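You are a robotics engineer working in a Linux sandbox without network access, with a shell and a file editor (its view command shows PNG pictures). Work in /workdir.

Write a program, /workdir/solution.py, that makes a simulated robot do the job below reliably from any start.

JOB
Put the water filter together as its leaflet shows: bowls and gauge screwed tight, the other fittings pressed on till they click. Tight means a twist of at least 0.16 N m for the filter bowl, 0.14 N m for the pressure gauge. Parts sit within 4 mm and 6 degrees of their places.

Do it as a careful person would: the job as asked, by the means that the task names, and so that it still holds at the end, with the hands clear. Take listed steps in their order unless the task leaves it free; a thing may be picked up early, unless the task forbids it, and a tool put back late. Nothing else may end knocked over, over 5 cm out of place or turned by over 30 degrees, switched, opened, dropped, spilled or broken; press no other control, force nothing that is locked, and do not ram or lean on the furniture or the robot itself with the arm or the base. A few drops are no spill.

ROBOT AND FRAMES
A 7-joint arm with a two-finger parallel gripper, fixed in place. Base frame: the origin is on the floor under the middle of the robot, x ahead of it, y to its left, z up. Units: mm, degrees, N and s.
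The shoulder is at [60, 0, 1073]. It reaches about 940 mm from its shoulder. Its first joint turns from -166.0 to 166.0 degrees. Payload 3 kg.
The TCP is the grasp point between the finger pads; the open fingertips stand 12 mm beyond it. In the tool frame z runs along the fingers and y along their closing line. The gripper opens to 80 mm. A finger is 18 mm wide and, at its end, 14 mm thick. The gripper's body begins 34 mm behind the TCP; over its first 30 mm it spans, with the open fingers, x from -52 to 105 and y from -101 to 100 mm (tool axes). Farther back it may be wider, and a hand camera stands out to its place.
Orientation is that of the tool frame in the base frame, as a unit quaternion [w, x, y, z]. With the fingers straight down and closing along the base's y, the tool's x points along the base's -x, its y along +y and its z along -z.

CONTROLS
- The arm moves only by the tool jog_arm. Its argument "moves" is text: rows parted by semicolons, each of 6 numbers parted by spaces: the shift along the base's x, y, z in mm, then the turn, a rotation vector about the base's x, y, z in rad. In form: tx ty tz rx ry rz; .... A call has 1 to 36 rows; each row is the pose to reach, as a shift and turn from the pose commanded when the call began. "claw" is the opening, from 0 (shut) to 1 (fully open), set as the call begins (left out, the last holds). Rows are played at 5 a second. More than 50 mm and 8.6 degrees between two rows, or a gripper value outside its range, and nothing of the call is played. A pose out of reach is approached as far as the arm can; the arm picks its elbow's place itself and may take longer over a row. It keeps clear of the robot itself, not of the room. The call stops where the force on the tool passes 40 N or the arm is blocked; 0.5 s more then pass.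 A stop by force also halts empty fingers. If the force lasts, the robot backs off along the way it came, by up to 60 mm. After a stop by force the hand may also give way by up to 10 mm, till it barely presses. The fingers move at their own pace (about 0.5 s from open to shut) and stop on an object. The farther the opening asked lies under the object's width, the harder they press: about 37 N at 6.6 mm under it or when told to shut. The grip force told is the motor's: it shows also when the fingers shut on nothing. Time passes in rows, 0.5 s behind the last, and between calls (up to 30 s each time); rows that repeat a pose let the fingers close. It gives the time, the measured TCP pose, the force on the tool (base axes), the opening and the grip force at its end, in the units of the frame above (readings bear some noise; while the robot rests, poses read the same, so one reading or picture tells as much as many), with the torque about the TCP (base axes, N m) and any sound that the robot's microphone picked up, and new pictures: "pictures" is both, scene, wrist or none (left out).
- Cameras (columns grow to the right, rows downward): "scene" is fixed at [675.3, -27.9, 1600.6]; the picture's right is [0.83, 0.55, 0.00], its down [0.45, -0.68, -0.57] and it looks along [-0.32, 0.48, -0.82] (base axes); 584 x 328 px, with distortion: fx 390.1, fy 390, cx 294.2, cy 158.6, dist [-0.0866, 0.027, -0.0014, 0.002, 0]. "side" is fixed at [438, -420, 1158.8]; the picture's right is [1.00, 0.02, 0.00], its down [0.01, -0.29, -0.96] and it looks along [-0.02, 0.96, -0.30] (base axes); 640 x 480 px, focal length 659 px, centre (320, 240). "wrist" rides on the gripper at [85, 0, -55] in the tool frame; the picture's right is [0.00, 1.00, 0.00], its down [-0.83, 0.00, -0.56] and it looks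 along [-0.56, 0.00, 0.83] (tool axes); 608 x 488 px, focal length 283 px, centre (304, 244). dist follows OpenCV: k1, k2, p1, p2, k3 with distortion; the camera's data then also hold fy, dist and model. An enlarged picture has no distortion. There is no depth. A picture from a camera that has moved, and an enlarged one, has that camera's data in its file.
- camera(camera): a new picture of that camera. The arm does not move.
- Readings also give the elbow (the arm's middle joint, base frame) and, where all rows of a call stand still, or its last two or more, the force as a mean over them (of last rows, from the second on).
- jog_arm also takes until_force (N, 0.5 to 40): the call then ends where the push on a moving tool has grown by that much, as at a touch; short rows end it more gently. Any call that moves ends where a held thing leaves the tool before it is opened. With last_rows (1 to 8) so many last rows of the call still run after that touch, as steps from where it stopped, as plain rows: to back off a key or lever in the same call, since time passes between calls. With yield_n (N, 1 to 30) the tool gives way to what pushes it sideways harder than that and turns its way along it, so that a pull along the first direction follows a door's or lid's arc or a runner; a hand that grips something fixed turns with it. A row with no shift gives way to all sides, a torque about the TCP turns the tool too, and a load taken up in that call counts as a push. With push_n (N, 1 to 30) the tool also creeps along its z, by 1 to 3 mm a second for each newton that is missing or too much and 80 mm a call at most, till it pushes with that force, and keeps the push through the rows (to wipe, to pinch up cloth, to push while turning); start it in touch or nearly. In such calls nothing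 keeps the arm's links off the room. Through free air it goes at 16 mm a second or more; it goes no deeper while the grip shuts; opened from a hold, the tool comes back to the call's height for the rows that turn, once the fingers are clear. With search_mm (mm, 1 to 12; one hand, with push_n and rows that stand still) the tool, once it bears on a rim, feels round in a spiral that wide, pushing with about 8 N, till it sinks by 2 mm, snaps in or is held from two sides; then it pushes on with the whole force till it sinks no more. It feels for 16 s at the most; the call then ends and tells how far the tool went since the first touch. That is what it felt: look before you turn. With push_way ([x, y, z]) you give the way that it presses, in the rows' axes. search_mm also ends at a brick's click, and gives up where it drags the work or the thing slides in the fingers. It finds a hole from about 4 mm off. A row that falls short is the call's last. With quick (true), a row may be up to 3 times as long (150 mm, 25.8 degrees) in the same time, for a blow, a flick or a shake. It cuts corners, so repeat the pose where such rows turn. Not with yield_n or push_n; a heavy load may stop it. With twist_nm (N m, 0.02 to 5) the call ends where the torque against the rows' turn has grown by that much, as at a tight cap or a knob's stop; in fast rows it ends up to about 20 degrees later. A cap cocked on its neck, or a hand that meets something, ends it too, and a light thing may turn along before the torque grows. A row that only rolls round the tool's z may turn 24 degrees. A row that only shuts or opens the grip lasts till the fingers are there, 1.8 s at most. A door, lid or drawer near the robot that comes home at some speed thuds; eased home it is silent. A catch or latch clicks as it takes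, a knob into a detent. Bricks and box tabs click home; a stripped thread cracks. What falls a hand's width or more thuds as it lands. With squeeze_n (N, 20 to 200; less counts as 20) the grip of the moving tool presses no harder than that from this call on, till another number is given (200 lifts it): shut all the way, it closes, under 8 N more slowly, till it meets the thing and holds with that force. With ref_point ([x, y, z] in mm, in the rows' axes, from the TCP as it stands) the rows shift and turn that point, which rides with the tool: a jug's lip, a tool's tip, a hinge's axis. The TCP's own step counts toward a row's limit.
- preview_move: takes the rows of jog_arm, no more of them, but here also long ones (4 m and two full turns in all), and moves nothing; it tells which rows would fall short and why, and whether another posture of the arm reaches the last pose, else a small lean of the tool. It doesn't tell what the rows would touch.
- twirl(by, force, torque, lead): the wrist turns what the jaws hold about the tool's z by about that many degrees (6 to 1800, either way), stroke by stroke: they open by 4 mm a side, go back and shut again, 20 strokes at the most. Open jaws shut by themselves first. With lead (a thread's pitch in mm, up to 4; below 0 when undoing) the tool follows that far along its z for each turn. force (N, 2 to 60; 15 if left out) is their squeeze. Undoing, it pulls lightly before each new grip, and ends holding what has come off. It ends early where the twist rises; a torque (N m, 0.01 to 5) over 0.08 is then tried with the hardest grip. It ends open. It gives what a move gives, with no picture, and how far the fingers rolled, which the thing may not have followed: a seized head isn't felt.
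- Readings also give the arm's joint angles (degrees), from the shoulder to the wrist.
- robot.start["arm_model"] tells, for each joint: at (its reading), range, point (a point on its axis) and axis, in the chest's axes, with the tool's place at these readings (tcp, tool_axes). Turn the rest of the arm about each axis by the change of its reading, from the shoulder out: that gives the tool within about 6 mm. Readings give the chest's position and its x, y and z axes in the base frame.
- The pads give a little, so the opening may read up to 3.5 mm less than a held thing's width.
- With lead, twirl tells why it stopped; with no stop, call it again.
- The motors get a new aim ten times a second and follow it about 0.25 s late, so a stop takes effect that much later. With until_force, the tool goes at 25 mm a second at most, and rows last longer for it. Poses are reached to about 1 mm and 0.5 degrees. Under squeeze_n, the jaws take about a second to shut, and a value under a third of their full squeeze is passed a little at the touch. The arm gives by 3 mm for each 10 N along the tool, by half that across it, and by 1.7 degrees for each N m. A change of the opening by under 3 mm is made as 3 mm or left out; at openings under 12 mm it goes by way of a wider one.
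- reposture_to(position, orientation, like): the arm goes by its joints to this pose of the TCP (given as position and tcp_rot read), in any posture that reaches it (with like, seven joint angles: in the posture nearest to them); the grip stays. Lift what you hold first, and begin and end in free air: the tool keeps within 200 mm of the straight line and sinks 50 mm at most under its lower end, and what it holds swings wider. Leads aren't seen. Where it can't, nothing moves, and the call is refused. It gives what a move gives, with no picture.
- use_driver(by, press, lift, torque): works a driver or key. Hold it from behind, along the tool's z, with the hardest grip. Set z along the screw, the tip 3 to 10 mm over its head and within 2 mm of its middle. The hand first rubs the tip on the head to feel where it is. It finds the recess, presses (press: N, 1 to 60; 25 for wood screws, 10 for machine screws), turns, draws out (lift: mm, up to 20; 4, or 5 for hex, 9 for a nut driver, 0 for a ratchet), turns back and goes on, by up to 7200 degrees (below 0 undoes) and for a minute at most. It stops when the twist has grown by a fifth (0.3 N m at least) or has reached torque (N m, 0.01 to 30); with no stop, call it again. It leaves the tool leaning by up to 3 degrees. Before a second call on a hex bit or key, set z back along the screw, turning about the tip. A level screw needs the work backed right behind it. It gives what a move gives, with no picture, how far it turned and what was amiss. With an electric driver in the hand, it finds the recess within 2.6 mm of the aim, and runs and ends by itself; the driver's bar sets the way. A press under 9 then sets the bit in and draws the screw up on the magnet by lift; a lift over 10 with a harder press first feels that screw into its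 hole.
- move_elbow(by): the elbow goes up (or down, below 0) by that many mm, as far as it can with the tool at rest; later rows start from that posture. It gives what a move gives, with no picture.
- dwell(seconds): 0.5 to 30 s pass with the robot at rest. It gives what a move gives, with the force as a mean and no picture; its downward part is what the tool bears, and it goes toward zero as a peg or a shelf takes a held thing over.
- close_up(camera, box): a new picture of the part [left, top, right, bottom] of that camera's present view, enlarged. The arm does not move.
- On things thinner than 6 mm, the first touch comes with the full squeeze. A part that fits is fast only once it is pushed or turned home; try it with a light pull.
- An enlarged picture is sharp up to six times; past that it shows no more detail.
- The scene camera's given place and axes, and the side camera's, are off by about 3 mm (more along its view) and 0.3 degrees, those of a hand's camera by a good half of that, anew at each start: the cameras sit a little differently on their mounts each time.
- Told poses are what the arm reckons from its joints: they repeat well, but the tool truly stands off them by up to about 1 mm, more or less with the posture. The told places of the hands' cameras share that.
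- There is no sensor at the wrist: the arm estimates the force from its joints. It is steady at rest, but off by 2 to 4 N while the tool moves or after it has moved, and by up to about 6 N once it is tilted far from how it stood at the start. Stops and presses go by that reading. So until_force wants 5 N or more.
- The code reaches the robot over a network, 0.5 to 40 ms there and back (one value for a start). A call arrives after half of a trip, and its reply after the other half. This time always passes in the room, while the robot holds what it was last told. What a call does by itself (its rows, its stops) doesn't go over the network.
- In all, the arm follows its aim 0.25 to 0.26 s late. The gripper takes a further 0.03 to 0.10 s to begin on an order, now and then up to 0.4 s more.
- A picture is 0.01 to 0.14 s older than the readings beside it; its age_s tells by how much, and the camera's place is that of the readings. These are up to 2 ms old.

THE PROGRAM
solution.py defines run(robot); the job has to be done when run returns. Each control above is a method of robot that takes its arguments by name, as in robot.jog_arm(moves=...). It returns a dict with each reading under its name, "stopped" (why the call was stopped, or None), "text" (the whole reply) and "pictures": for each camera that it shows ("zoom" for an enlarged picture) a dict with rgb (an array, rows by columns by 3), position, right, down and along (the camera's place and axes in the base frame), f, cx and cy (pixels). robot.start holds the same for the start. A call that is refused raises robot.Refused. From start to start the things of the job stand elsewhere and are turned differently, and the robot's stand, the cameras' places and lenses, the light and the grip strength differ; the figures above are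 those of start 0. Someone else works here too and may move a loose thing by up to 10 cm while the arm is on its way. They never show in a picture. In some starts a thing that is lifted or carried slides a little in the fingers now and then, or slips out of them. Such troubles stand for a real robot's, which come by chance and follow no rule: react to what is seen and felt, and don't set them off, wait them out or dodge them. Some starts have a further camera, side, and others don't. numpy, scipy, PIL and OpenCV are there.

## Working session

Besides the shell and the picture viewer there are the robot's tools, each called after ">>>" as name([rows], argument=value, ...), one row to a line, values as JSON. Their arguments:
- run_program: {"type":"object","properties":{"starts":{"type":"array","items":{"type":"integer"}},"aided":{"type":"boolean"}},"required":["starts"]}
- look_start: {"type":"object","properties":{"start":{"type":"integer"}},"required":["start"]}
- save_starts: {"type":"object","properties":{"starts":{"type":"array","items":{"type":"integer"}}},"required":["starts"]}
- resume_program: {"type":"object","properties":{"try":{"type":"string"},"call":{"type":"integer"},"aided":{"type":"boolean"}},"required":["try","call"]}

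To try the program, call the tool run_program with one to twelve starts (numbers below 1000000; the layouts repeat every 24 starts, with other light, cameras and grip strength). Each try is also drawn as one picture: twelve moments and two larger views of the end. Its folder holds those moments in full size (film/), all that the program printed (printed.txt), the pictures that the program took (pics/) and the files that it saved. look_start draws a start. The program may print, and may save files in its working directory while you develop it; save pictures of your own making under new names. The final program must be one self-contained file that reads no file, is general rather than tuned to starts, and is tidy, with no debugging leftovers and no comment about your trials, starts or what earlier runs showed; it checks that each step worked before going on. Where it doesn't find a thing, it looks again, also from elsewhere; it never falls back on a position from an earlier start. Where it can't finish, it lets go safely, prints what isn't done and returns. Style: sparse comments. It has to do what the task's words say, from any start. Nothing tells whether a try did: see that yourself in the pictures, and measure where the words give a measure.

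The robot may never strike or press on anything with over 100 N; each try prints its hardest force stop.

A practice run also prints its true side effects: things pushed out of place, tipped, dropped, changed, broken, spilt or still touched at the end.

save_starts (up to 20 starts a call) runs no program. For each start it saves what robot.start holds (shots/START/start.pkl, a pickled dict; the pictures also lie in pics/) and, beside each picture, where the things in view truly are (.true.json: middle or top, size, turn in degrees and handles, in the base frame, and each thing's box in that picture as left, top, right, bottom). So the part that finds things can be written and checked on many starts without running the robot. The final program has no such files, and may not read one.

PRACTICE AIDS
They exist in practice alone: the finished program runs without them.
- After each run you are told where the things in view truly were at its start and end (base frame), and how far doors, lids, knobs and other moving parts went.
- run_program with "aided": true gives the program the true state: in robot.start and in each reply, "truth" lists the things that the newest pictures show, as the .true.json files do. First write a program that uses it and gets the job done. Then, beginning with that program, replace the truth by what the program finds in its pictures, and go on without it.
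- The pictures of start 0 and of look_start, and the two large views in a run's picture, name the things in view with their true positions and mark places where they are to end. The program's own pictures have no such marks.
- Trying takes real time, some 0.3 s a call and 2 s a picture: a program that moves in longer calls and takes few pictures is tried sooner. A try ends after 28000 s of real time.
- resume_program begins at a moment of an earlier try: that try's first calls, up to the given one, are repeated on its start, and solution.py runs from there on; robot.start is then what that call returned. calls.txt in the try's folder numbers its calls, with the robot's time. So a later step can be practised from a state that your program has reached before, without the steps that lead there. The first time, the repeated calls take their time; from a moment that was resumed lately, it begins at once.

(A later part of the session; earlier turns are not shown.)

```bash
cd /workdir && cat prog/d_arm.py prog/e_plan.py prog/f_hand.py
```

```text
# ---------------------------------------------------------------- the arm

class Arm:
    """The arm's kinematics, for many postures (in rad) at once."""

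    def __init__(self, start):
        model = start["arm_model"]
        self.at = np.radians(model["at"])
        self.low, self.high = np.radians(model["range"]).T + np.radians([[4], [-4]])
        self.low[3] = np.radians(38)
        self.axes = unit(np.array(model["axis"], float))
        self.points = np.array(model["point"], float) + start["chest position"]
        self.shoulder = self.points[1]
        self.mishaps = []
        self.tool = np.eye(4)
        self.tool = inv(self.forward(np.radians([start["joint angles"]]))[0][0]) @ tool_pose(start)

    def over(self, spot, height):
        """A frame in easy reach at that height over the table near the spot, its x away from the shoulder."""
        out = spot - self.shoulder[:2]
        return shift(*self.shoulder[:2], TABLE + height) @ turn(Z, heading(out)) @ shift(np.clip(norm(out), 450, 680))

    def forward(self, q):
        """The tool's poses, and the joints' points and axes."""
        R, t = np.tile(np.eye(3), (len(q), 1, 1)), np.zeros((len(q), 3))
        points, axes = [], []
        for point, axis, change in zip(self.points, self.axes, (q - self.at).T[..., None, None]):
            points.append(R @ point + t)
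            axes.append(R @ axis)
            K = np.cross(np.eye(3), axis)
            R = R @ (np.eye(3) + np.sin(change) * K + (1 - np.cos(change)) * (K @ K))
            t = points[-1] - R @ point
        return pose(R, t) @ self.tool, np.stack(points, 1), np.stack(axes, 1)

    def postures(self, tools):
        """Elbow-up postures for these tool poses, and which of them get there."""
        wrist = tools[:, :3, 3] - 207 * tools[:, :3, 2] - self.shoulder
        q = np.tile(np.radians([0, 20, 0, 110, 0, 50, 0]), (len(tools), 1))
        q[:, 0] = np.arctan2(wrist[:, 1], wrist[:, 0])
        R = (inv(self.forward(q)[0]) @ tools)[:, :3, :3]
        middle = (self.low[6] + self.high[6]) / 2
        roll = np.arctan2(R[:, 1, 0] - R[:, 0, 1], R[:, 0, 0] + R[:, 1, 1])
        q[:, 6] = (roll - middle + np.pi) % (2 * np.pi) - np.pi + middle
        for _ in range(12):
            now, points, axes = self.forward(q)
            off = np.cross(now[:, :3, :3], tools[:, :3, :3], axis=1).sum(2) / 2
            miss = np.hstack([(tools[:, :3, 3] - now[:, :3, 3]) / 300, off])
            J = np.concatenate([np.cross(axes, now[:, None, :3, 3] - points) / 300, axes], 2)
            J[:, 2] = 0
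            move = (J @ np.linalg.solve(J.transpose(0, 2, 1) @ J + 1e-3 * np.eye(6), miss[..., None]))[..., 0]
            q = np.clip(q + move / np.maximum(1, 1.5 * np.abs(move).max(1, keepdims=True)), self.low, self.high)
        return q, norm(miss, axis=1) < 0.004

    def strain(self, q):
        """A cost for joints near their limits and for a wrist that is nearly straight."""
        room = np.degrees(np.minimum(q - self.low, self.high - q))
        return (2 * np.clip(1 - room / [20, 20, 20, 25, 20, 55, 25], 0, 1) ** 2).sum(1) + (
            np.clip(np.degrees(np.abs(q[:, 4])) / 45 - 1, 0, 2) ** 2)
# ---------------------------------------------------------------- planning

FINGER_SKIN = skin(fingers(2), 7)
HAND_SKIN = np.concatenate([skin(HAND, 14), skin([post(55, -260, -165)], 28)])
LINK_SKIN = 70 * unit(np.array([(x, y, z) for x in (-1, 0, 1) for y in (-1, 0, 1) for z in (-1, 0)], float))
GAP = 10
TILTS = np.arange(-24, 24) * 7.5


def finger_skin(opening):
    return FINGER_SKIN + np.sign(FINGER_SKIN) * Y * (np.asarray(opening)[..., None, None] / 2 - 1)


def cloud(poses, points):
    """Points under each of the poses, as x, y and z of shape (poses, points)."""
    poses = np.float32(poses)
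    return np.moveaxis(poses[:, :3, :3] @ np.float32(points).swapaxes(-1, -2) + poses[:, :3, 3:], 1, 0)


class Relief:
    """The solids seen from above, grown by margins of 1.5, 3, 4.5, 7.5, 12 and 18 mm."""
    CELL = 1.5

    def __init__(self, solids):
        spans = np.array([s.frame[:2, 3] + np.outer((-1, 1), np.abs(s.frame[:2, :3]) @ s.half) for s in solids])
        self.corner = np.float32(spans.min((0, 1)) - 25)
        self.size = ((spans.max((0, 1)) + 25 - self.corner) / self.CELL).astype(int).tolist()
        top = np.zeros(self.size, np.float32)
        for solid, ((i, j), (k, m)) in zip(solids, ((spans - self.corner) / self.CELL).astype(int)):
            spots = self.corner + (np.moveaxis(np.mgrid[i:k + 1, j:m + 1], 0, -1) + 0.5) * self.CELL
            heights = 2000 - solid.entry(np.insert(spots, 2, 2000, -1), -Z)
            top[i:k + 1, j:m + 1] = np.maximum(top[i:k + 1, j:m + 1], heights)
        self.layers = []
        for cells in (1, 1, 1, 2, 3, 4):
            disc = np.uint8(np.hypot(*np.ogrid[-cells:cells + 1, -cells:cells + 1]) < cells + 0.3)
            top = cv2.dilate(top, disc) + 0.6 * cells * self.CELL
            self.layers.append(top)

    def cells(self, points):
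        i, j = (np.clip((points[k] - self.corner[k]) / self.CELL, 0, self.size[k] - 1).astype(np.int32) for k in (0, 1))
        return i * self.size[1] + j

    def margins(self, points):
        """How many of the margins each row of a cloud keeps."""
        cells, kept = self.cells(points), np.full(len(points[2]), len(self.layers))
        close = points[2] <= self.layers[-1].take(cells)
        rows, cells, heights = close.nonzero()[0], cells[close], points[2][close]
        for count, layer in reversed(list(enumerate(self.layers))):
            kept[rows[heights <= layer.take(cells)]] = count
        return kept

    def rise(self, points):
        """How far each row of a cloud has to rise to keep the widest margin."""
        return (np.maximum(self.layers[-1].take(self.cells(points)), TABLE) - points[2]).max(-1)


@dataclass(eq=False)
class Move:
    """A thing is taken at `source` and let go at `target`, to end at `rest`; `grasp` is the tool in its frame.

    The goal is "seat", "stub" or "table".
    """
    thing: Thing
    seat: Seat
    goal: str
    rest: np.ndarray
    source: np.ndarray
    target: np.ndarray
    grasp: np.ndarray
    grip: Grip
    cost: float


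def makeshift_grips(thing):
    """Level grips across a thing at any heading. It may turn as the fingers close."""
    points, grips = apply(thing.pose, skin(thing.kind.solids, 3)), []
    for solid in thing.solids:
        radius, _, half = solid.half
        spare = max(half - radius, 0)
        for along in np.linspace(-spare, spare, int(spare / 7) + 1 if half > 3 else 0):
            spot = apply(solid.frame, along * Z)
            spot[2] = max(spot[2], points[:, 2].min() + 7.5)
            for way, aside in product(range(0, 360, 15), (-5, 0, 5)):
                frame = shift(*spot) @ turn(Z, way) @ shift(aside)
                x, y, _ = apply(inv(frame), points).T
                y = y[(np.abs(x) < 11) & (np.abs(y) < 45)]
                if np.ptp(y) < 80 - GAP:
                    cost = np.ptp(y) / 10 + abs(aside) / 5 + norm(spot - thing.middle) / 30
                    frame = inv(thing.pose) @ frame @ shift(y=(y.min() + y.max()) / 2)
                    grips.append(Grip(frame, np.ptp(y), cost, give=np.ptp(y) - 5))
    return grips


class Planner:
    """Chooses how to take and place the things of one kind, coming from above."""

    def __init__(self, arm, kind, held=None):
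        self.arm, self.kind, self.held = arm, kind, held
        series = [(grip, grip.frame @ turn(Y, TILTS) @ DOWN @ shift(z=-back),
                   grip.cost + (back > 3) * (0.5 if grip.width < 45 else 2))
                  for grip in kind.grips for back in (3, 7)]
        if held:
            series.append((held.grip, held.grasp @ turn(Y, TILTS), 0))
        choices = [(grip, grasp, cost) for grip, grasps, cost in series for grasp in grasps]
        self.grips, self.grasps, self.prior = map(np.array, zip(*choices))
        self.widths = np.array([grip.width for grip in self.grips])

    def costs(self, tools, openings, T, relief, among=True):
        """The cost of each tool pose at the thing that stands at T, and the postures."""
        lean, slope = angle(tools[..., :3, 2], -Z), np.abs(90 - angle(tools[..., :3, 1], Z))
        openings = np.broadcast_to(openings, lean.shape)
        live = np.nonzero((lean < 92) & (slope < 20) & among)
        cost, q = np.full(lean.shape, np.inf), np.zeros(lean.shape + (7,))
        own = Relief(Thing(self.kind, T).solids)
        for batch in np.array_split(np.transpose(live), len(live[0]) // 200 + 1):
            batch = tuple(batch.T)
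            cost[batch] = self.crowding(tools[batch], openings[batch], relief, own)
        live = cost < np.inf
        q[live], reached = self.arm.postures(tools[live])
        joints = self.arm.forward(q[live])[1]
        links = np.concatenate([joints[:, 4:5] + share * (joints[:, 3:4] - joints[:, 4:5]) + LINK_SKIN
                                for share in (0, 0.2, 0.4)], 1)
        cost[live] += np.where(reached & (relief.rise(links.transpose(2, 0, 1)) < 0), self.arm.strain(q[live]), np.inf)
        for mishap in self.arm.mishaps:
            cost += 2 * ((norm(tools[..., :2, 3] - mishap[:2, 3], axis=-1) < 25)
                         & (np.abs(tools[..., :3, :3] - mishap[:3, :3]).max((-1, -2)) < 0.2))
        return cost + (lean / 45) ** 2 + (slope / 10) ** 2, q

    def crowding(self, tools, openings, relief, own):
        tips = cloud(tools, finger_skin(openings))
        cost = np.array([np.inf, 6, 2, 0.7, 0.2, 0, 0])[relief.margins(tips)]
        # A finger has room under the spout's arch.
        cost[(own.margins(tips) == 0) & (self.kind is not SPOUT) | (tips[2].min(1) < TABLE + 1.5)] = np.inf
        free = cost < np.inf
        body = cloud(tools[free], HAND_SKIN)
        cost[free] += (np.array([np.inf, np.inf, np.inf, 3, 1, 0.3, 0])[relief.margins(body)]
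                       + np.array([np.inf, np.inf, 2, 0.5, 0, 0, 0])[own.margins(body)]
                       + np.interp(body[2].min(1) - TABLE, (4, 15), (2, 0), left=np.inf))
        return cost

    def options(self, T, relief, among=True):
        """For each grasp of the thing at T its least cost, and the equivalent pose that has it."""
        poses = T @ self.kind.symmetries
        cost = self.costs(poses[:, None] @ self.grasps, self.widths + GAP, T, relief, among)[0]
        return cost.min(0), poses[cost.argmin(0)]

    def ease(self, T, relief):
        """The cost of the best grasp of the thing at T."""
        cost = (self.options(T, relief, self.prior < 0.1)[0] + self.prior).min()
        return cost if cost < 2 else (self.options(T, relief)[0] + self.prior).min()

    def askew(self, cost, poses):
        """The options when a squat thing may also be left leaning a little, to right itself."""
        index, steps = np.arange(len(cost)), np.arange(-3, 4)[:, None]
        other = index - index % len(TILTS) + (index + steps) % len(TILTS)
        total = cost[other] + np.array([4, 1, 0.5, 0])[3 - np.abs(steps)]
        other = other[total.argmin(0), index]
        return total.min(0), poses[other] @ self.grasps[other] @ inv(self.grasps)

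    def move(self, thing, seat, goal, relief, stops=(), straight=True):
        """The first move of the cheapest way to the goal, straight or by some of the stops (name, pose)."""
        if self.held:
            take, sources = np.full(len(self.grasps), np.inf), np.broadcast_to(thing.pose, self.grasps.shape)
            take[-len(TILTS) // 2] = 0
        else:
            take, sources = self.options(thing.pose, relief)
        exact = np.array([grip.exact for grip in self.grips])
        finish, targets = self.options(goal, relief, exact & (bool(stops) | (take < np.inf)))
        finish += (angle((targets @ self.grasps)[:, :3, 2], -Z) / 35) ** 2
        ways = [(finish if straight else finish + np.inf, targets, ("seat" if seat else "table", goal))]
        if stops:
            leave = [self.options(T, relief) for _, T in stops]
            arrive = [self.askew(*option) if name == "table" and self.kind.is_squat else option
                      for (name, _), option in zip(stops, leave)]
            leave_cost, arrive_cost = (np.array([cost for cost, _ in side]) for side in (leave, arrive))
            onward = finish if straight else np.minimum(finish, 20)
            for _ in range(4):
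                through = arrive_cost + (leave_cost + self.prior + onward).min(1, keepdims=True) + 3
                onward = np.minimum(onward, through.min(0))
            ways += zip(through, (poses for _, poses in arrive), stops)
        total = take + self.prior + np.array([way[0] for way in ways])
        way, k = np.unravel_index(total.argmin(), total.shape)
        return Move(thing, seat, *ways[way][2], sources[k], ways[way][1][k], self.grasps[k], self.grips[k],
                    total[way, k])

    def stroke(self, T, depth, relief):
        """The best grasp for screwing the thing at T down: cost, first tool pose, degrees and grip."""
        step = 7.5
        tools = (T @ turn(Z, -np.arange(48) * step))[:, None] @ self.grasps
        steep = angle(self.grasps[:, :3, 2], -Z) < 50
        (high, q), (low, _) = (self.costs(level @ tools, self.widths + GAP, level @ T, relief, steep)
                               for level in shift(z=[0, -depth]))
        cost = worst = np.maximum(high, low) + self.prior
        best = (np.inf, None, 0, None)
        for n in range(1, 17):
            wraps = np.abs(np.roll(q[..., 6], -n, 0) - np.roll(q[..., 6], 1 - n, 0)) > 1
            worst = np.maximum(worst, np.where(wraps, np.inf, np.roll(cost, -n, 0)))
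            first, k = np.unravel_index(worst.argmin(), worst.shape)
            total = worst[first, k] + 20 / n
            if total < best[0]:
                best = (total, tools[first, k], n * step, self.grips[k])
        return best
# ---------------------------------------------------------------- moving and looking

def paced(path, mm, degrees):
    """Poses along a path, no farther apart than that."""
    path = np.array(path)
    far, turned = apart(path[1:], path[:-1])
    along = np.r_[0, np.cumsum(np.maximum(far / mm, turned / degrees) + 1e-6)]
    marks = np.linspace(0, along[-1], int(along[-1] + 1.99))[1:]
    return list(pose(Slerp(along, Rotation.from_matrix(path[:, :3, :3]))(marks).as_matrix(),
                     np.stack([np.interp(marks, along, path[:, k, 3]) for k in range(3)], 1)))


class Hand:
    def __init__(self, robot):
        self.robot, self.reading, self.arm = robot, robot.start, Arm(robot.start)
        self.aim, self.offset, self.gains, self.heard = self.pose, np.zeros(3), np.ones((1, 1, 3)), ""

    @property
    def pose(self):
        return tool_pose(self.reading)

    @property
    def width(self):
        return self.reading["width"]

    def call(self, control, **arguments):
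        try:
            self.reading = {**self.reading, **getattr(self.robot, control)(**arguments)}
        except self.robot.Refused as refusal:
            raise Trouble(f"refused: {refusal}") from None
        self.heard += "".join(line for line in self.reading["text"].splitlines() if "heard" in line)
        return self.reading["stopped"]

    def moves(self, poses):
        """The poses as rows, with turns that count on past half a circle."""
        rows, last = [], np.zeros(3)
        for T in poses:
            short = rotvec(T[:3, :3] @ self.aim[:3, :3].T)
            last = min(short, short - 2 * np.pi * unit(short), key=lambda vector: norm(vector - last))
            rows.append(" ".join(f"{value:.4f}" for value in (*(T - self.aim)[:3, 3], *last)))
        return "; ".join(rows)

    def can_play(self, poses):
        self.call("preview_move", moves=self.moves(poses[::-1 - len(poses) // 36][::-1]))
        return "fall short" not in self.reading["text"]

    def play(self, poses, **options):
        """Goes through the poses, one a row. Tells whether a touch, twist or search that was asked for ended it."""
        for first in range(0, len(poses), 36):
            rows = poses[first:first + 36]
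            stopped = self.call("jog_arm", moves=self.moves(rows), **options)
            far, turned = apart(self.pose, rows[-1])
            # Under a load the arm stands off its aim and comes back to it later.
            adrift = (far > 1.2 or turned > 1) and not options.keys() & {"claw", "twist_nm"}
            self.aim = self.pose if stopped or adrift else rows[-1]
            if "push_n" in options:
                return "two sides" in (stopped or "")
            if stopped and "asked" in stopped:
                return True
            if stopped:
                raise Trouble(stopped)
            if "out of reach" in self.reading["text"] and (far > 4 or turned > 3):
                raise FellShort("the arm fell short")
        return False

    def rise(self, mm, back=0):
        """Backs off along the fingers, then rises."""
        clear = self.aim @ shift(z=-back)
        self.play(paced([self.aim, clear, shift(z=mm) @ clear], 20, 7))

    def unwind(self):
        """Rises as far as the joints allow, and takes a plain posture high over the table."""
        with suppress(FellShort):
            self.rise(max(0, TABLE + 330 - self.aim[2, 3]))
        goals = self.arm.over(self.aim[:2, 3], 380) @ turn(Z, [-60, 0, 60, 120, 180]) @ DOWN
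        postures = np.degrees(self.arm.postures(goals)[0])
        for k in np.argsort(np.abs(postures[:, 6] - self.reading["joint angles"][6])):
            with suppress(Trouble):
                self.call("reposture_to", position=goals[k, :3, 3].tolist(), like=postures[k].tolist(),
                          orientation=np.roll(Rotation.from_matrix(goals[k, :3, :3]).as_quat(), 1).tolist())
                break
        self.aim = self.pose

    def descend(self, goal, mm, force):
        """Goes across to stand over the goal, then down till a touch. Tells how high above it that was."""
        above = shift(z=self.aim[2, 3] - goal[2, 3]) @ goal
        self.play(paced([self.aim, above], 5, 2) + paced([above, goal], mm, 2), until_force=force)
        return self.pose[2, 3] - goal[2, 3]

    def stay(self, rows, **options):
        self.play([self.aim] * rows, **options)

    def open(self, opening):
        self.stay(1, claw=min(opening, 80) / 80)

    def release(self, width):
        """Opens around a fixed thing, and rocks a pad free if it has caught on that."""
        self.open(width + GAP)
        if norm(self.reading["ft_force"][:2]) > 4:
            self.open(width + GAP / 2)
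            self.play(list(self.aim @ turn(X, [1.5, 3, 3, 1.5, 0, -1.5, -3, -3, -1.5, 0, 0])))
            self.open(width + GAP)

    def close(self, squeeze):
        self.stay(4, claw=0, squeeze_n=squeeze)

    def push(self, force, rows=8, **options):
        return self.play([self.aim] * rows, push_n=force, push_way=[0, 0, -1], **options)

    def skin(self, load=()):
        return np.concatenate([HAND_SKIN, finger_skin(self.width), np.reshape(load, (-1, 3))])

    def way_to(self, goal, relief, load, floor):
        """A way to the goal, or to as far above it as keeps off the relief and `floor` mm over the table."""
        posture = self.arm.postures(goal[None])[0][0]
        now = np.radians(self.reading["joint angles"])
        path = self.arm.forward(np.linspace(now, posture, int(np.abs(posture - now).max() / 0.02) + 2))[0]
        path[0], path[-1] = self.aim, goal
        points = cloud(path, self.skin(load))
        rise = np.maximum(relief.rise(points) + 10, TABLE + floor - points[2].min(1))
        level = maximum_filter1d(path[:, 2, 3] + np.maximum(rise, 0), 7)
        path[:, 2, 3] = np.minimum(np.maximum.accumulate(level), np.maximum.accumulate(level[::-1])[::-1])
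        return paced([self.aim, path[0]], 30, 7) + [path[0]] + paced(path, 40, 7)

    def travel(self, *whither):
        if not self.can_play(self.way_to(*whither)):
            self.unwind()
        self.play(self.way_to(*whither))

    def look(self, box=None):
        self.stay(2, pictures="none" if box else "wrist")
        if box:
            self.call("close_up", camera="wrist", box=box)
        picture = self.reading["pictures"]["zoom" if box else "wrist"]
        return View(picture, self.pose, self.width, self.offset, self.gains)

    def calibrate(self):
        """Takes the camera's colour cast and its true place from the open fingers."""
        self.open(80)
        self.gains = np.ones((1, 1, 3))
        view = self.look([114, 250, 494, 488])
        self.gains = white_gain(view, self.width)
        view.balance(self.gains)
        offset, score = camera_offset(view, self.width)
        if score > 0.5:
            self.offset = self.offset + offset
        return score > 0.5
```

```bash
cd /workdir && cat prog/g_world.py
```

```text
# ---------------------------------------------------------------- what stands where

def assembly(seats):
    """The base's shape with these seats filled."""
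    return replace(BASE, details=BASE.details + [s.moved(seat.place) for seat in seats for s in seat.kind.solids])


def swivels(thing):
    """The thing's pose and, where a nozzle is all that shows its heading, two more beside it."""
    pivot = shift(*thing.pose[:3, 3])
    return pivot @ turn(Z, (0, 25, -25) if thing.kind is ELBOW else (0,)) @ inv(pivot) @ thing.pose


class World:
    """The things as last seen, and the seats that are done."""

    def __init__(self, arm):
        self.arm, self.things, self.done, self.snags = arm, [], [], []
        self.base = self.site = self.ground = None

    def of(self, *kinds):
        return [thing for thing in self.things if thing.kind in kinds]

    def wanted(self, kind):
        return kind.count - len(self.of(kind)) - sum(seat.kind is kind for seat in self.done)

    def solids(self, but=()):
        return [solid for thing in self.things if thing not in but for solid in thing.solids]

    def relief(self, but=(), more=()):
        return Relief([block((0, 0, 0), (1, 1, 1)), *self.solids(but), *more])

    def reach(self, spots):
        return norm(spots[..., :2] - self.arm.shoulder[:2], axis=-1)

    def around(self, middle, radius, reach=950):
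        """The test for spots that lie in a circle, off the robot's stand and within that reach."""
        return lambda spots: ((norm(spots - middle, axis=1) < radius)
                              & (self.reach(spots) > 250) & (self.reach(spots) < reach))

    def inside(self, spot):
        """How far a spot lies inside the part of the table on which the things first stood."""
        return cv2.pointPolygonTest(self.ground, (float(spot[0]), float(spot[1])), True)

    def open_seats(self):
        """The seats of the leaflet's present step that may be filled next."""
        step = next(([seat for seat in step if seat not in self.done] for step in STEPS
                     if not set(step) <= set(self.done)), [])
        return [seat for seat in step if seat.kind.count == 1 or seat is step[0]]

    def due(self):
        return self.of(*(seat.kind for seat in self.open_seats()))

    def start_of(self, seat):
        return self.base.pose @ seat.place @ shift(z=seat.thread)

    def finish(self, thing):
        self.things.remove(thing)
        self.done.append(thing.seat)
        self.base.kind, self.base.doubts = assembly(self.done), 0

    def put(self, thing, T):
        if thing is self.base:
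            for rider in self.things:
                if rider.seat:
                    rider.pose = T @ inv(thing.pose) @ rider.pose
        thing.pose = T

    def follow(self, thing, views):
        """Refits a thing. Tells whether the views bear it out; None if they show too little of its place."""
        others = self.solids([thing])
        if judge(thing.kind, thing.pose, views, others)[2] < 0.15:
            return None
        T, score = best_fit(thing.kind, swivels(thing), views, others, 6)
        if score < (0.4 if apart(T, thing.pose)[0] > 3 else 0.2):
            return False
        self.put(thing, T)
        return True

    def hiders(self, kind, but=()):
        return self.solids([*but, *self.of(HOLDER) * (kind is SPOUT)])

    def refind(self, thing, views):
        """Searches around the place of a thing that may have shifted or tipped."""
        found = detect(thing.kind, 1, views, self.hiders(thing.kind, [thing]),
                       self.around(thing.middle[:2], 130 * thing.doubts), swivels(thing), thorough=thing.doubts > 2)
        if found:
            thing.pose = found[0].pose
        return bool(found)

    def is_there(self, thing, views):
        if thing.seat:
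            return thing.doubts < 2
        return self.refind(thing, views) if thing.doubts else self.follow(thing, views) is not False

    def search(self, kind, views, region, thorough=False):
        found = True
        while found and self.wanted(kind) > 0:
            found = detect(kind, self.wanted(kind), views, self.hiders(kind), region, thorough=thorough)
            self.things += found
            if kind is SPOUT and found and found[0].pose[2, 2] > 0.9:
                self.things = [thing for thing in self.things if thing.kind is not HOLDER]
                self.things.append(Thing(HOLDER, found[0].pose @ inv(SPOUT.rests[0])))

    def search_seat(self, seat, views):
        """Looks whether a missing part has fallen onto its post."""
        if self.wanted(seat.kind) > 0:
            starts = self.start_of(seat) @ turn(Z, np.arange(1 if seat.kind.is_round else 12) * 30)
            T, score = best_fit(seat.kind, starts, views, self.solids(), 6, (0.7, 0.7, 4, 0.5, 0.5, 20), starts[0])
            if score > 0.42:
                self.things.append(Thing(seat.kind, starts[0] if seat.turns else T, seat))

    def find_base(self, views):
        if self.base and self.follow(self.base, views) is not False:
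            return True
        others = self.solids([thing for thing in self.things if thing.seat or thing is self.base])
        found = detect(assembly(self.done), 1, views, others, self.around(self.arm.shoulder[:2], 1100))
        if found and self.base:
            self.put(self.base, found[0].pose)
        elif found:
            self.base = found[0]
            self.things += found
        return bool(found)

    def take_stock(self, views, held, thorough):
        """Forgets the loose things that have gone, and searches around the base for what is missing."""
        middle, first = self.base.pose[:2, 3], self.ground is None
        if first:
            self.search(LEAFLET, views, self.around(middle + 450 * unit(middle - self.arm.shoulder[:2]), 700, np.inf))
        gone = [thing for thing in self.of(*LIDS, *PARTS) if thing is not held and not self.is_there(thing, views)]
        self.things = [thing for thing in self.things if thing not in gone]
        for kind in [lid for lid in LIDS if first or any(thing.kind is lid for thing in gone)] + PARTS:
            self.search(kind, views, self.around(middle, 520))
        if first:
            self.ground = cv2.convexHull(np.float32(
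                [thing.pose[:2, 3] if thing.kind is LEAFLET else thing.middle[:2] for thing in self.things]))
        elif thorough:
            for seat in self.open_seats():
                self.search_seat(seat, views)
            for kind in PARTS:
                self.search(kind, views, self.around(middle, 520), thorough=True)

    def free_spots(self, thing):
        """A few spots on the table with room around them, in easy reach."""
        low, high = self.ground.min((0, 1)), self.ground.max((0, 1))
        spots = np.mgrid[low[0]:high[0]:15, low[1]:high[1]:15].reshape(2, -1).T
        inside = np.array([self.inside(spot) for spot in spots])
        spots, inside = spots[inside > 10], inside[inside > 10]
        solids = self.solids([thing]) + Thing(assembly(SEATS), self.site).solids
        points = np.vstack([solid.surface(15) for solid in solids] + self.snags)
        tall = np.clip((points[:, 2] - TABLE - 30) * 0.4, 0, 30)
        room = np.array([(norm(points[:, :2] - spot, axis=1) - tall).min() for spot in spots])
        for due in set(self.due()) - {thing}:
            room = np.minimum(room, np.maximum(norm(spots - due.middle[:2], axis=1) - 70, room - 25))
        merit = np.minimum(room, np.minimum(inside + 35, 80))
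        merit -= 0.25 * np.maximum(0, np.abs(self.reach(spots) - 600) - 70)
        chosen = []
        for _ in range(2):
            chosen.append(spots[merit.argmax()])
            merit[norm(spots - chosen[-1], axis=1) < 90] = -np.inf
        return chosen

    def stops(self, thing, seat, relief):
        """Poses in which a thing may be left on its way: on the table, or loosely on its stub."""
        kind = thing.kind
        rests = kind.rests[1:] if kind is SPOUT else [
            rest for rest in kind.rests if rest[2, 2] > -0.9 or thing.pose[2, 2] < -0.9]
        stops = [("table", shift(*spot, TABLE) @ turn(Z, way) @ shift(*-apply(rest, kind.middle)[:2]) @ rest)
                 for spot in self.free_spots(thing) for rest in rests
                 for way in range(0, 1 if kind.is_round and abs(rest[2, 2]) > 0.9 else 360, 30)]
        if kind is SPOUT and seat in self.open_seats():
            stops += [("stub", self.start_of(seat) @ shift(z=2) @ turn(Z, way)) for way in range(0, 360, 15)]
        return [(name, T) for name, T in stops
                if relief.margins(cloud(shift(z=[24 * (name == "stub")]) @ T, kind.skin))[0] > 3]

    def route(self, thing, seat, straight=True, held=None):
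        planner, relief = Planner(self.arm, thing.kind, held), self.relief([thing])
        move = planner.move(thing, seat, self.start_of(seat), relief, straight=straight)
        if move.cost > 5.5 and (held or planner.ease(thing.pose, relief) < np.inf):
            move = planner.move(thing, seat, self.start_of(seat), relief, self.stops(thing, seat, relief), straight)
        return move

    def set_aside(self, thing):
        seat = next(seat for seat in SEATS if seat.kind is thing.kind and seat not in self.done)
        return self.route(thing, seat, straight=False)

    def unblocking(self, cases, kind=None):
        """Moves that take a part out of the hand's way to a thing at some pose, the most helpful first."""
        blockers = []
        for thing, T in cases:
            planner = Planner(self.arm, kind or thing.kind)
            near = [other for other in self.of(*PARTS) if other is not thing and norm(other.middle - T[:3, 3]) < 250]

            def ease(gone):
                return min(planner.ease(T, self.relief([thing, *gone])), 20)

            now, free = ease([]), ease(near)
            for other in near * bool(free + 1 < now):
                gain = max(now - ease([other]), (ease(set(near) - {other}) - free) / 2)
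                blockers += [(norm(other.middle - T[:3, 3]) / 100 - gain, other)] * bool(gain > 0.3)
        for _, other in sorted(blockers, key=lambda entry: entry[0]):
            yield self.set_aside(other)

    def fetching(self, things):
        """Moves that bring a part that no usual grip gets at to where there is room."""
        for thing in things:
            usual, relief = Planner(self.arm, thing.kind), self.relief([thing])
            if usual.ease(thing.pose, relief) < np.inf:
                continue
            kind = replace(thing.kind, grips=makeshift_grips(thing), is_round=False)
            foot = shift(*-thing.middle[:2], -apply(thing.pose, thing.kind.skin)[:, 2].min()) @ thing.pose
            rests = shift(*self.free_spots(thing)[0], TABLE) @ turn(Z, np.arange(12) * 30) @ foot
            if Planner(self.arm, kind).ease(thing.pose, relief) < np.inf:
                for rest in sorted(rests, key=lambda T: usual.ease(T, relief)):
                    yield Planner(self.arm, kind).move(thing, None, rest, relief)
            yield from self.unblocking([(thing, thing.pose)], kind)

    def shut_in_by(self, move):
        """The loose parts that would be hard to take once this move's seat is filled."""
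        loose = self.of(*PARTS)
        now, then = self.relief(loose), self.relief(loose, Thing(move.thing.kind, move.target).solids)
        for thing in loose:
            if thing is not move.thing and norm(thing.middle[:2] - move.target[:2, 3]) < 330:
                planner = Planner(self.arm, thing.kind)
                cost = planner.ease(thing.pose, then)
                if cost > 4 and cost >= planner.ease(thing.pose, now) + 1:
                    yield thing

    def askance(self, poses):
        """By how many degrees the base's front faces away from the robot."""
        return angle(poses[..., :2, 1], poses[..., :2, 3] - self.arm.shoulder[:2])

    def hemmed_in(self, parts, site):
        """Those of the parts that are hard to take with the base at this site."""
        relief = self.relief([self.base, *self.of(*PARTS)], Thing(BASE, site).solids)
        return (part for part in parts if Planner(self.arm, part.kind).ease(part.pose, relief) > 7.5)

    def siting(self):
        """Moves toward a site at which the bare base faces the robot and leaves room to take every part."""
        base, parts = self.base, self.of(*PARTS)
        backward = bool(self.askance(base.pose) > 100)
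        stuck = set(self.hemmed_in(parts, base.pose)) - set(self.hemmed_in(parts, shift(z=-100) @ base.pose))
        if not (backward or stuck):
            return
        x, y, way = np.mgrid[-140:141:20, -140:141:20, -30:31:10].reshape(3, -1)
        sites = shift(x, y) @ base.pose @ turn(Z, 180 * backward + way)
        points = cloud(sites, BASE.skin)
        covers = {part: Relief(part.solids).margins(points) < 5 for part in parts}
        cost = (np.abs(self.reach(sites[:, :3, 3]) - 640) / 100 + np.hypot(x, y) / 200 + self.askance(sites) / 60
                + sum(covers.values()) + np.where(self.relief([base, *parts]).margins(points) < 6, np.inf, 0))
        for spout in self.of(SPOUT):
            cost += np.maximum(0, 190 - norm(sites[:, :2, 3] - spout.middle[:2], axis=1)) / 30
        for k in np.argsort(cost)[:min(400, np.isfinite(cost).sum())]:
            if not any(self.hemmed_in(stuck, sites[k])):
                self.site = sites[k]
                in_the_way = [part for part in parts if covers[part][k]]
                yield from map(self.set_aside, in_the_way)
                if not in_the_way:
                    yield Planner(self.arm, BASE).move(base, None, sites[k], self.relief([base]))
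                return

    def moves(self):
        """What could be done next, in the order of preference."""
        if not self.done:
            yield from self.siting()
        self.site = self.base.pose
        due = sorted(((thing, seat) for seat in self.open_seats() for thing in self.of(seat.kind)),
                     key=lambda pair: -pair[0].pose[2, 2])
        routes = []
        for thing, seat in due:
            routes.append(self.route(thing, seat))
            if routes[-1].cost < 1.5:
                break
        for move in sorted(routes, key=lambda move: move.cost)[:1]:
            if move.cost < np.inf and move.goal == "seat" and not move.thing.kind.is_squat:
                for thing in self.shut_in_by(move):
                    yield self.set_aside(thing)
                    yield from self.unblocking([(thing, thing.pose)])
                    yield from self.fetching([thing])
            yield move
        yield from self.unblocking([(thing, T) for thing, seat in due for T in (thing.pose, self.start_of(seat))])
        yield from self.fetching([thing for thing, _ in due])

    def next_move(self):
        return next((move for move in self.moves() if move.cost < np.inf), None)
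```

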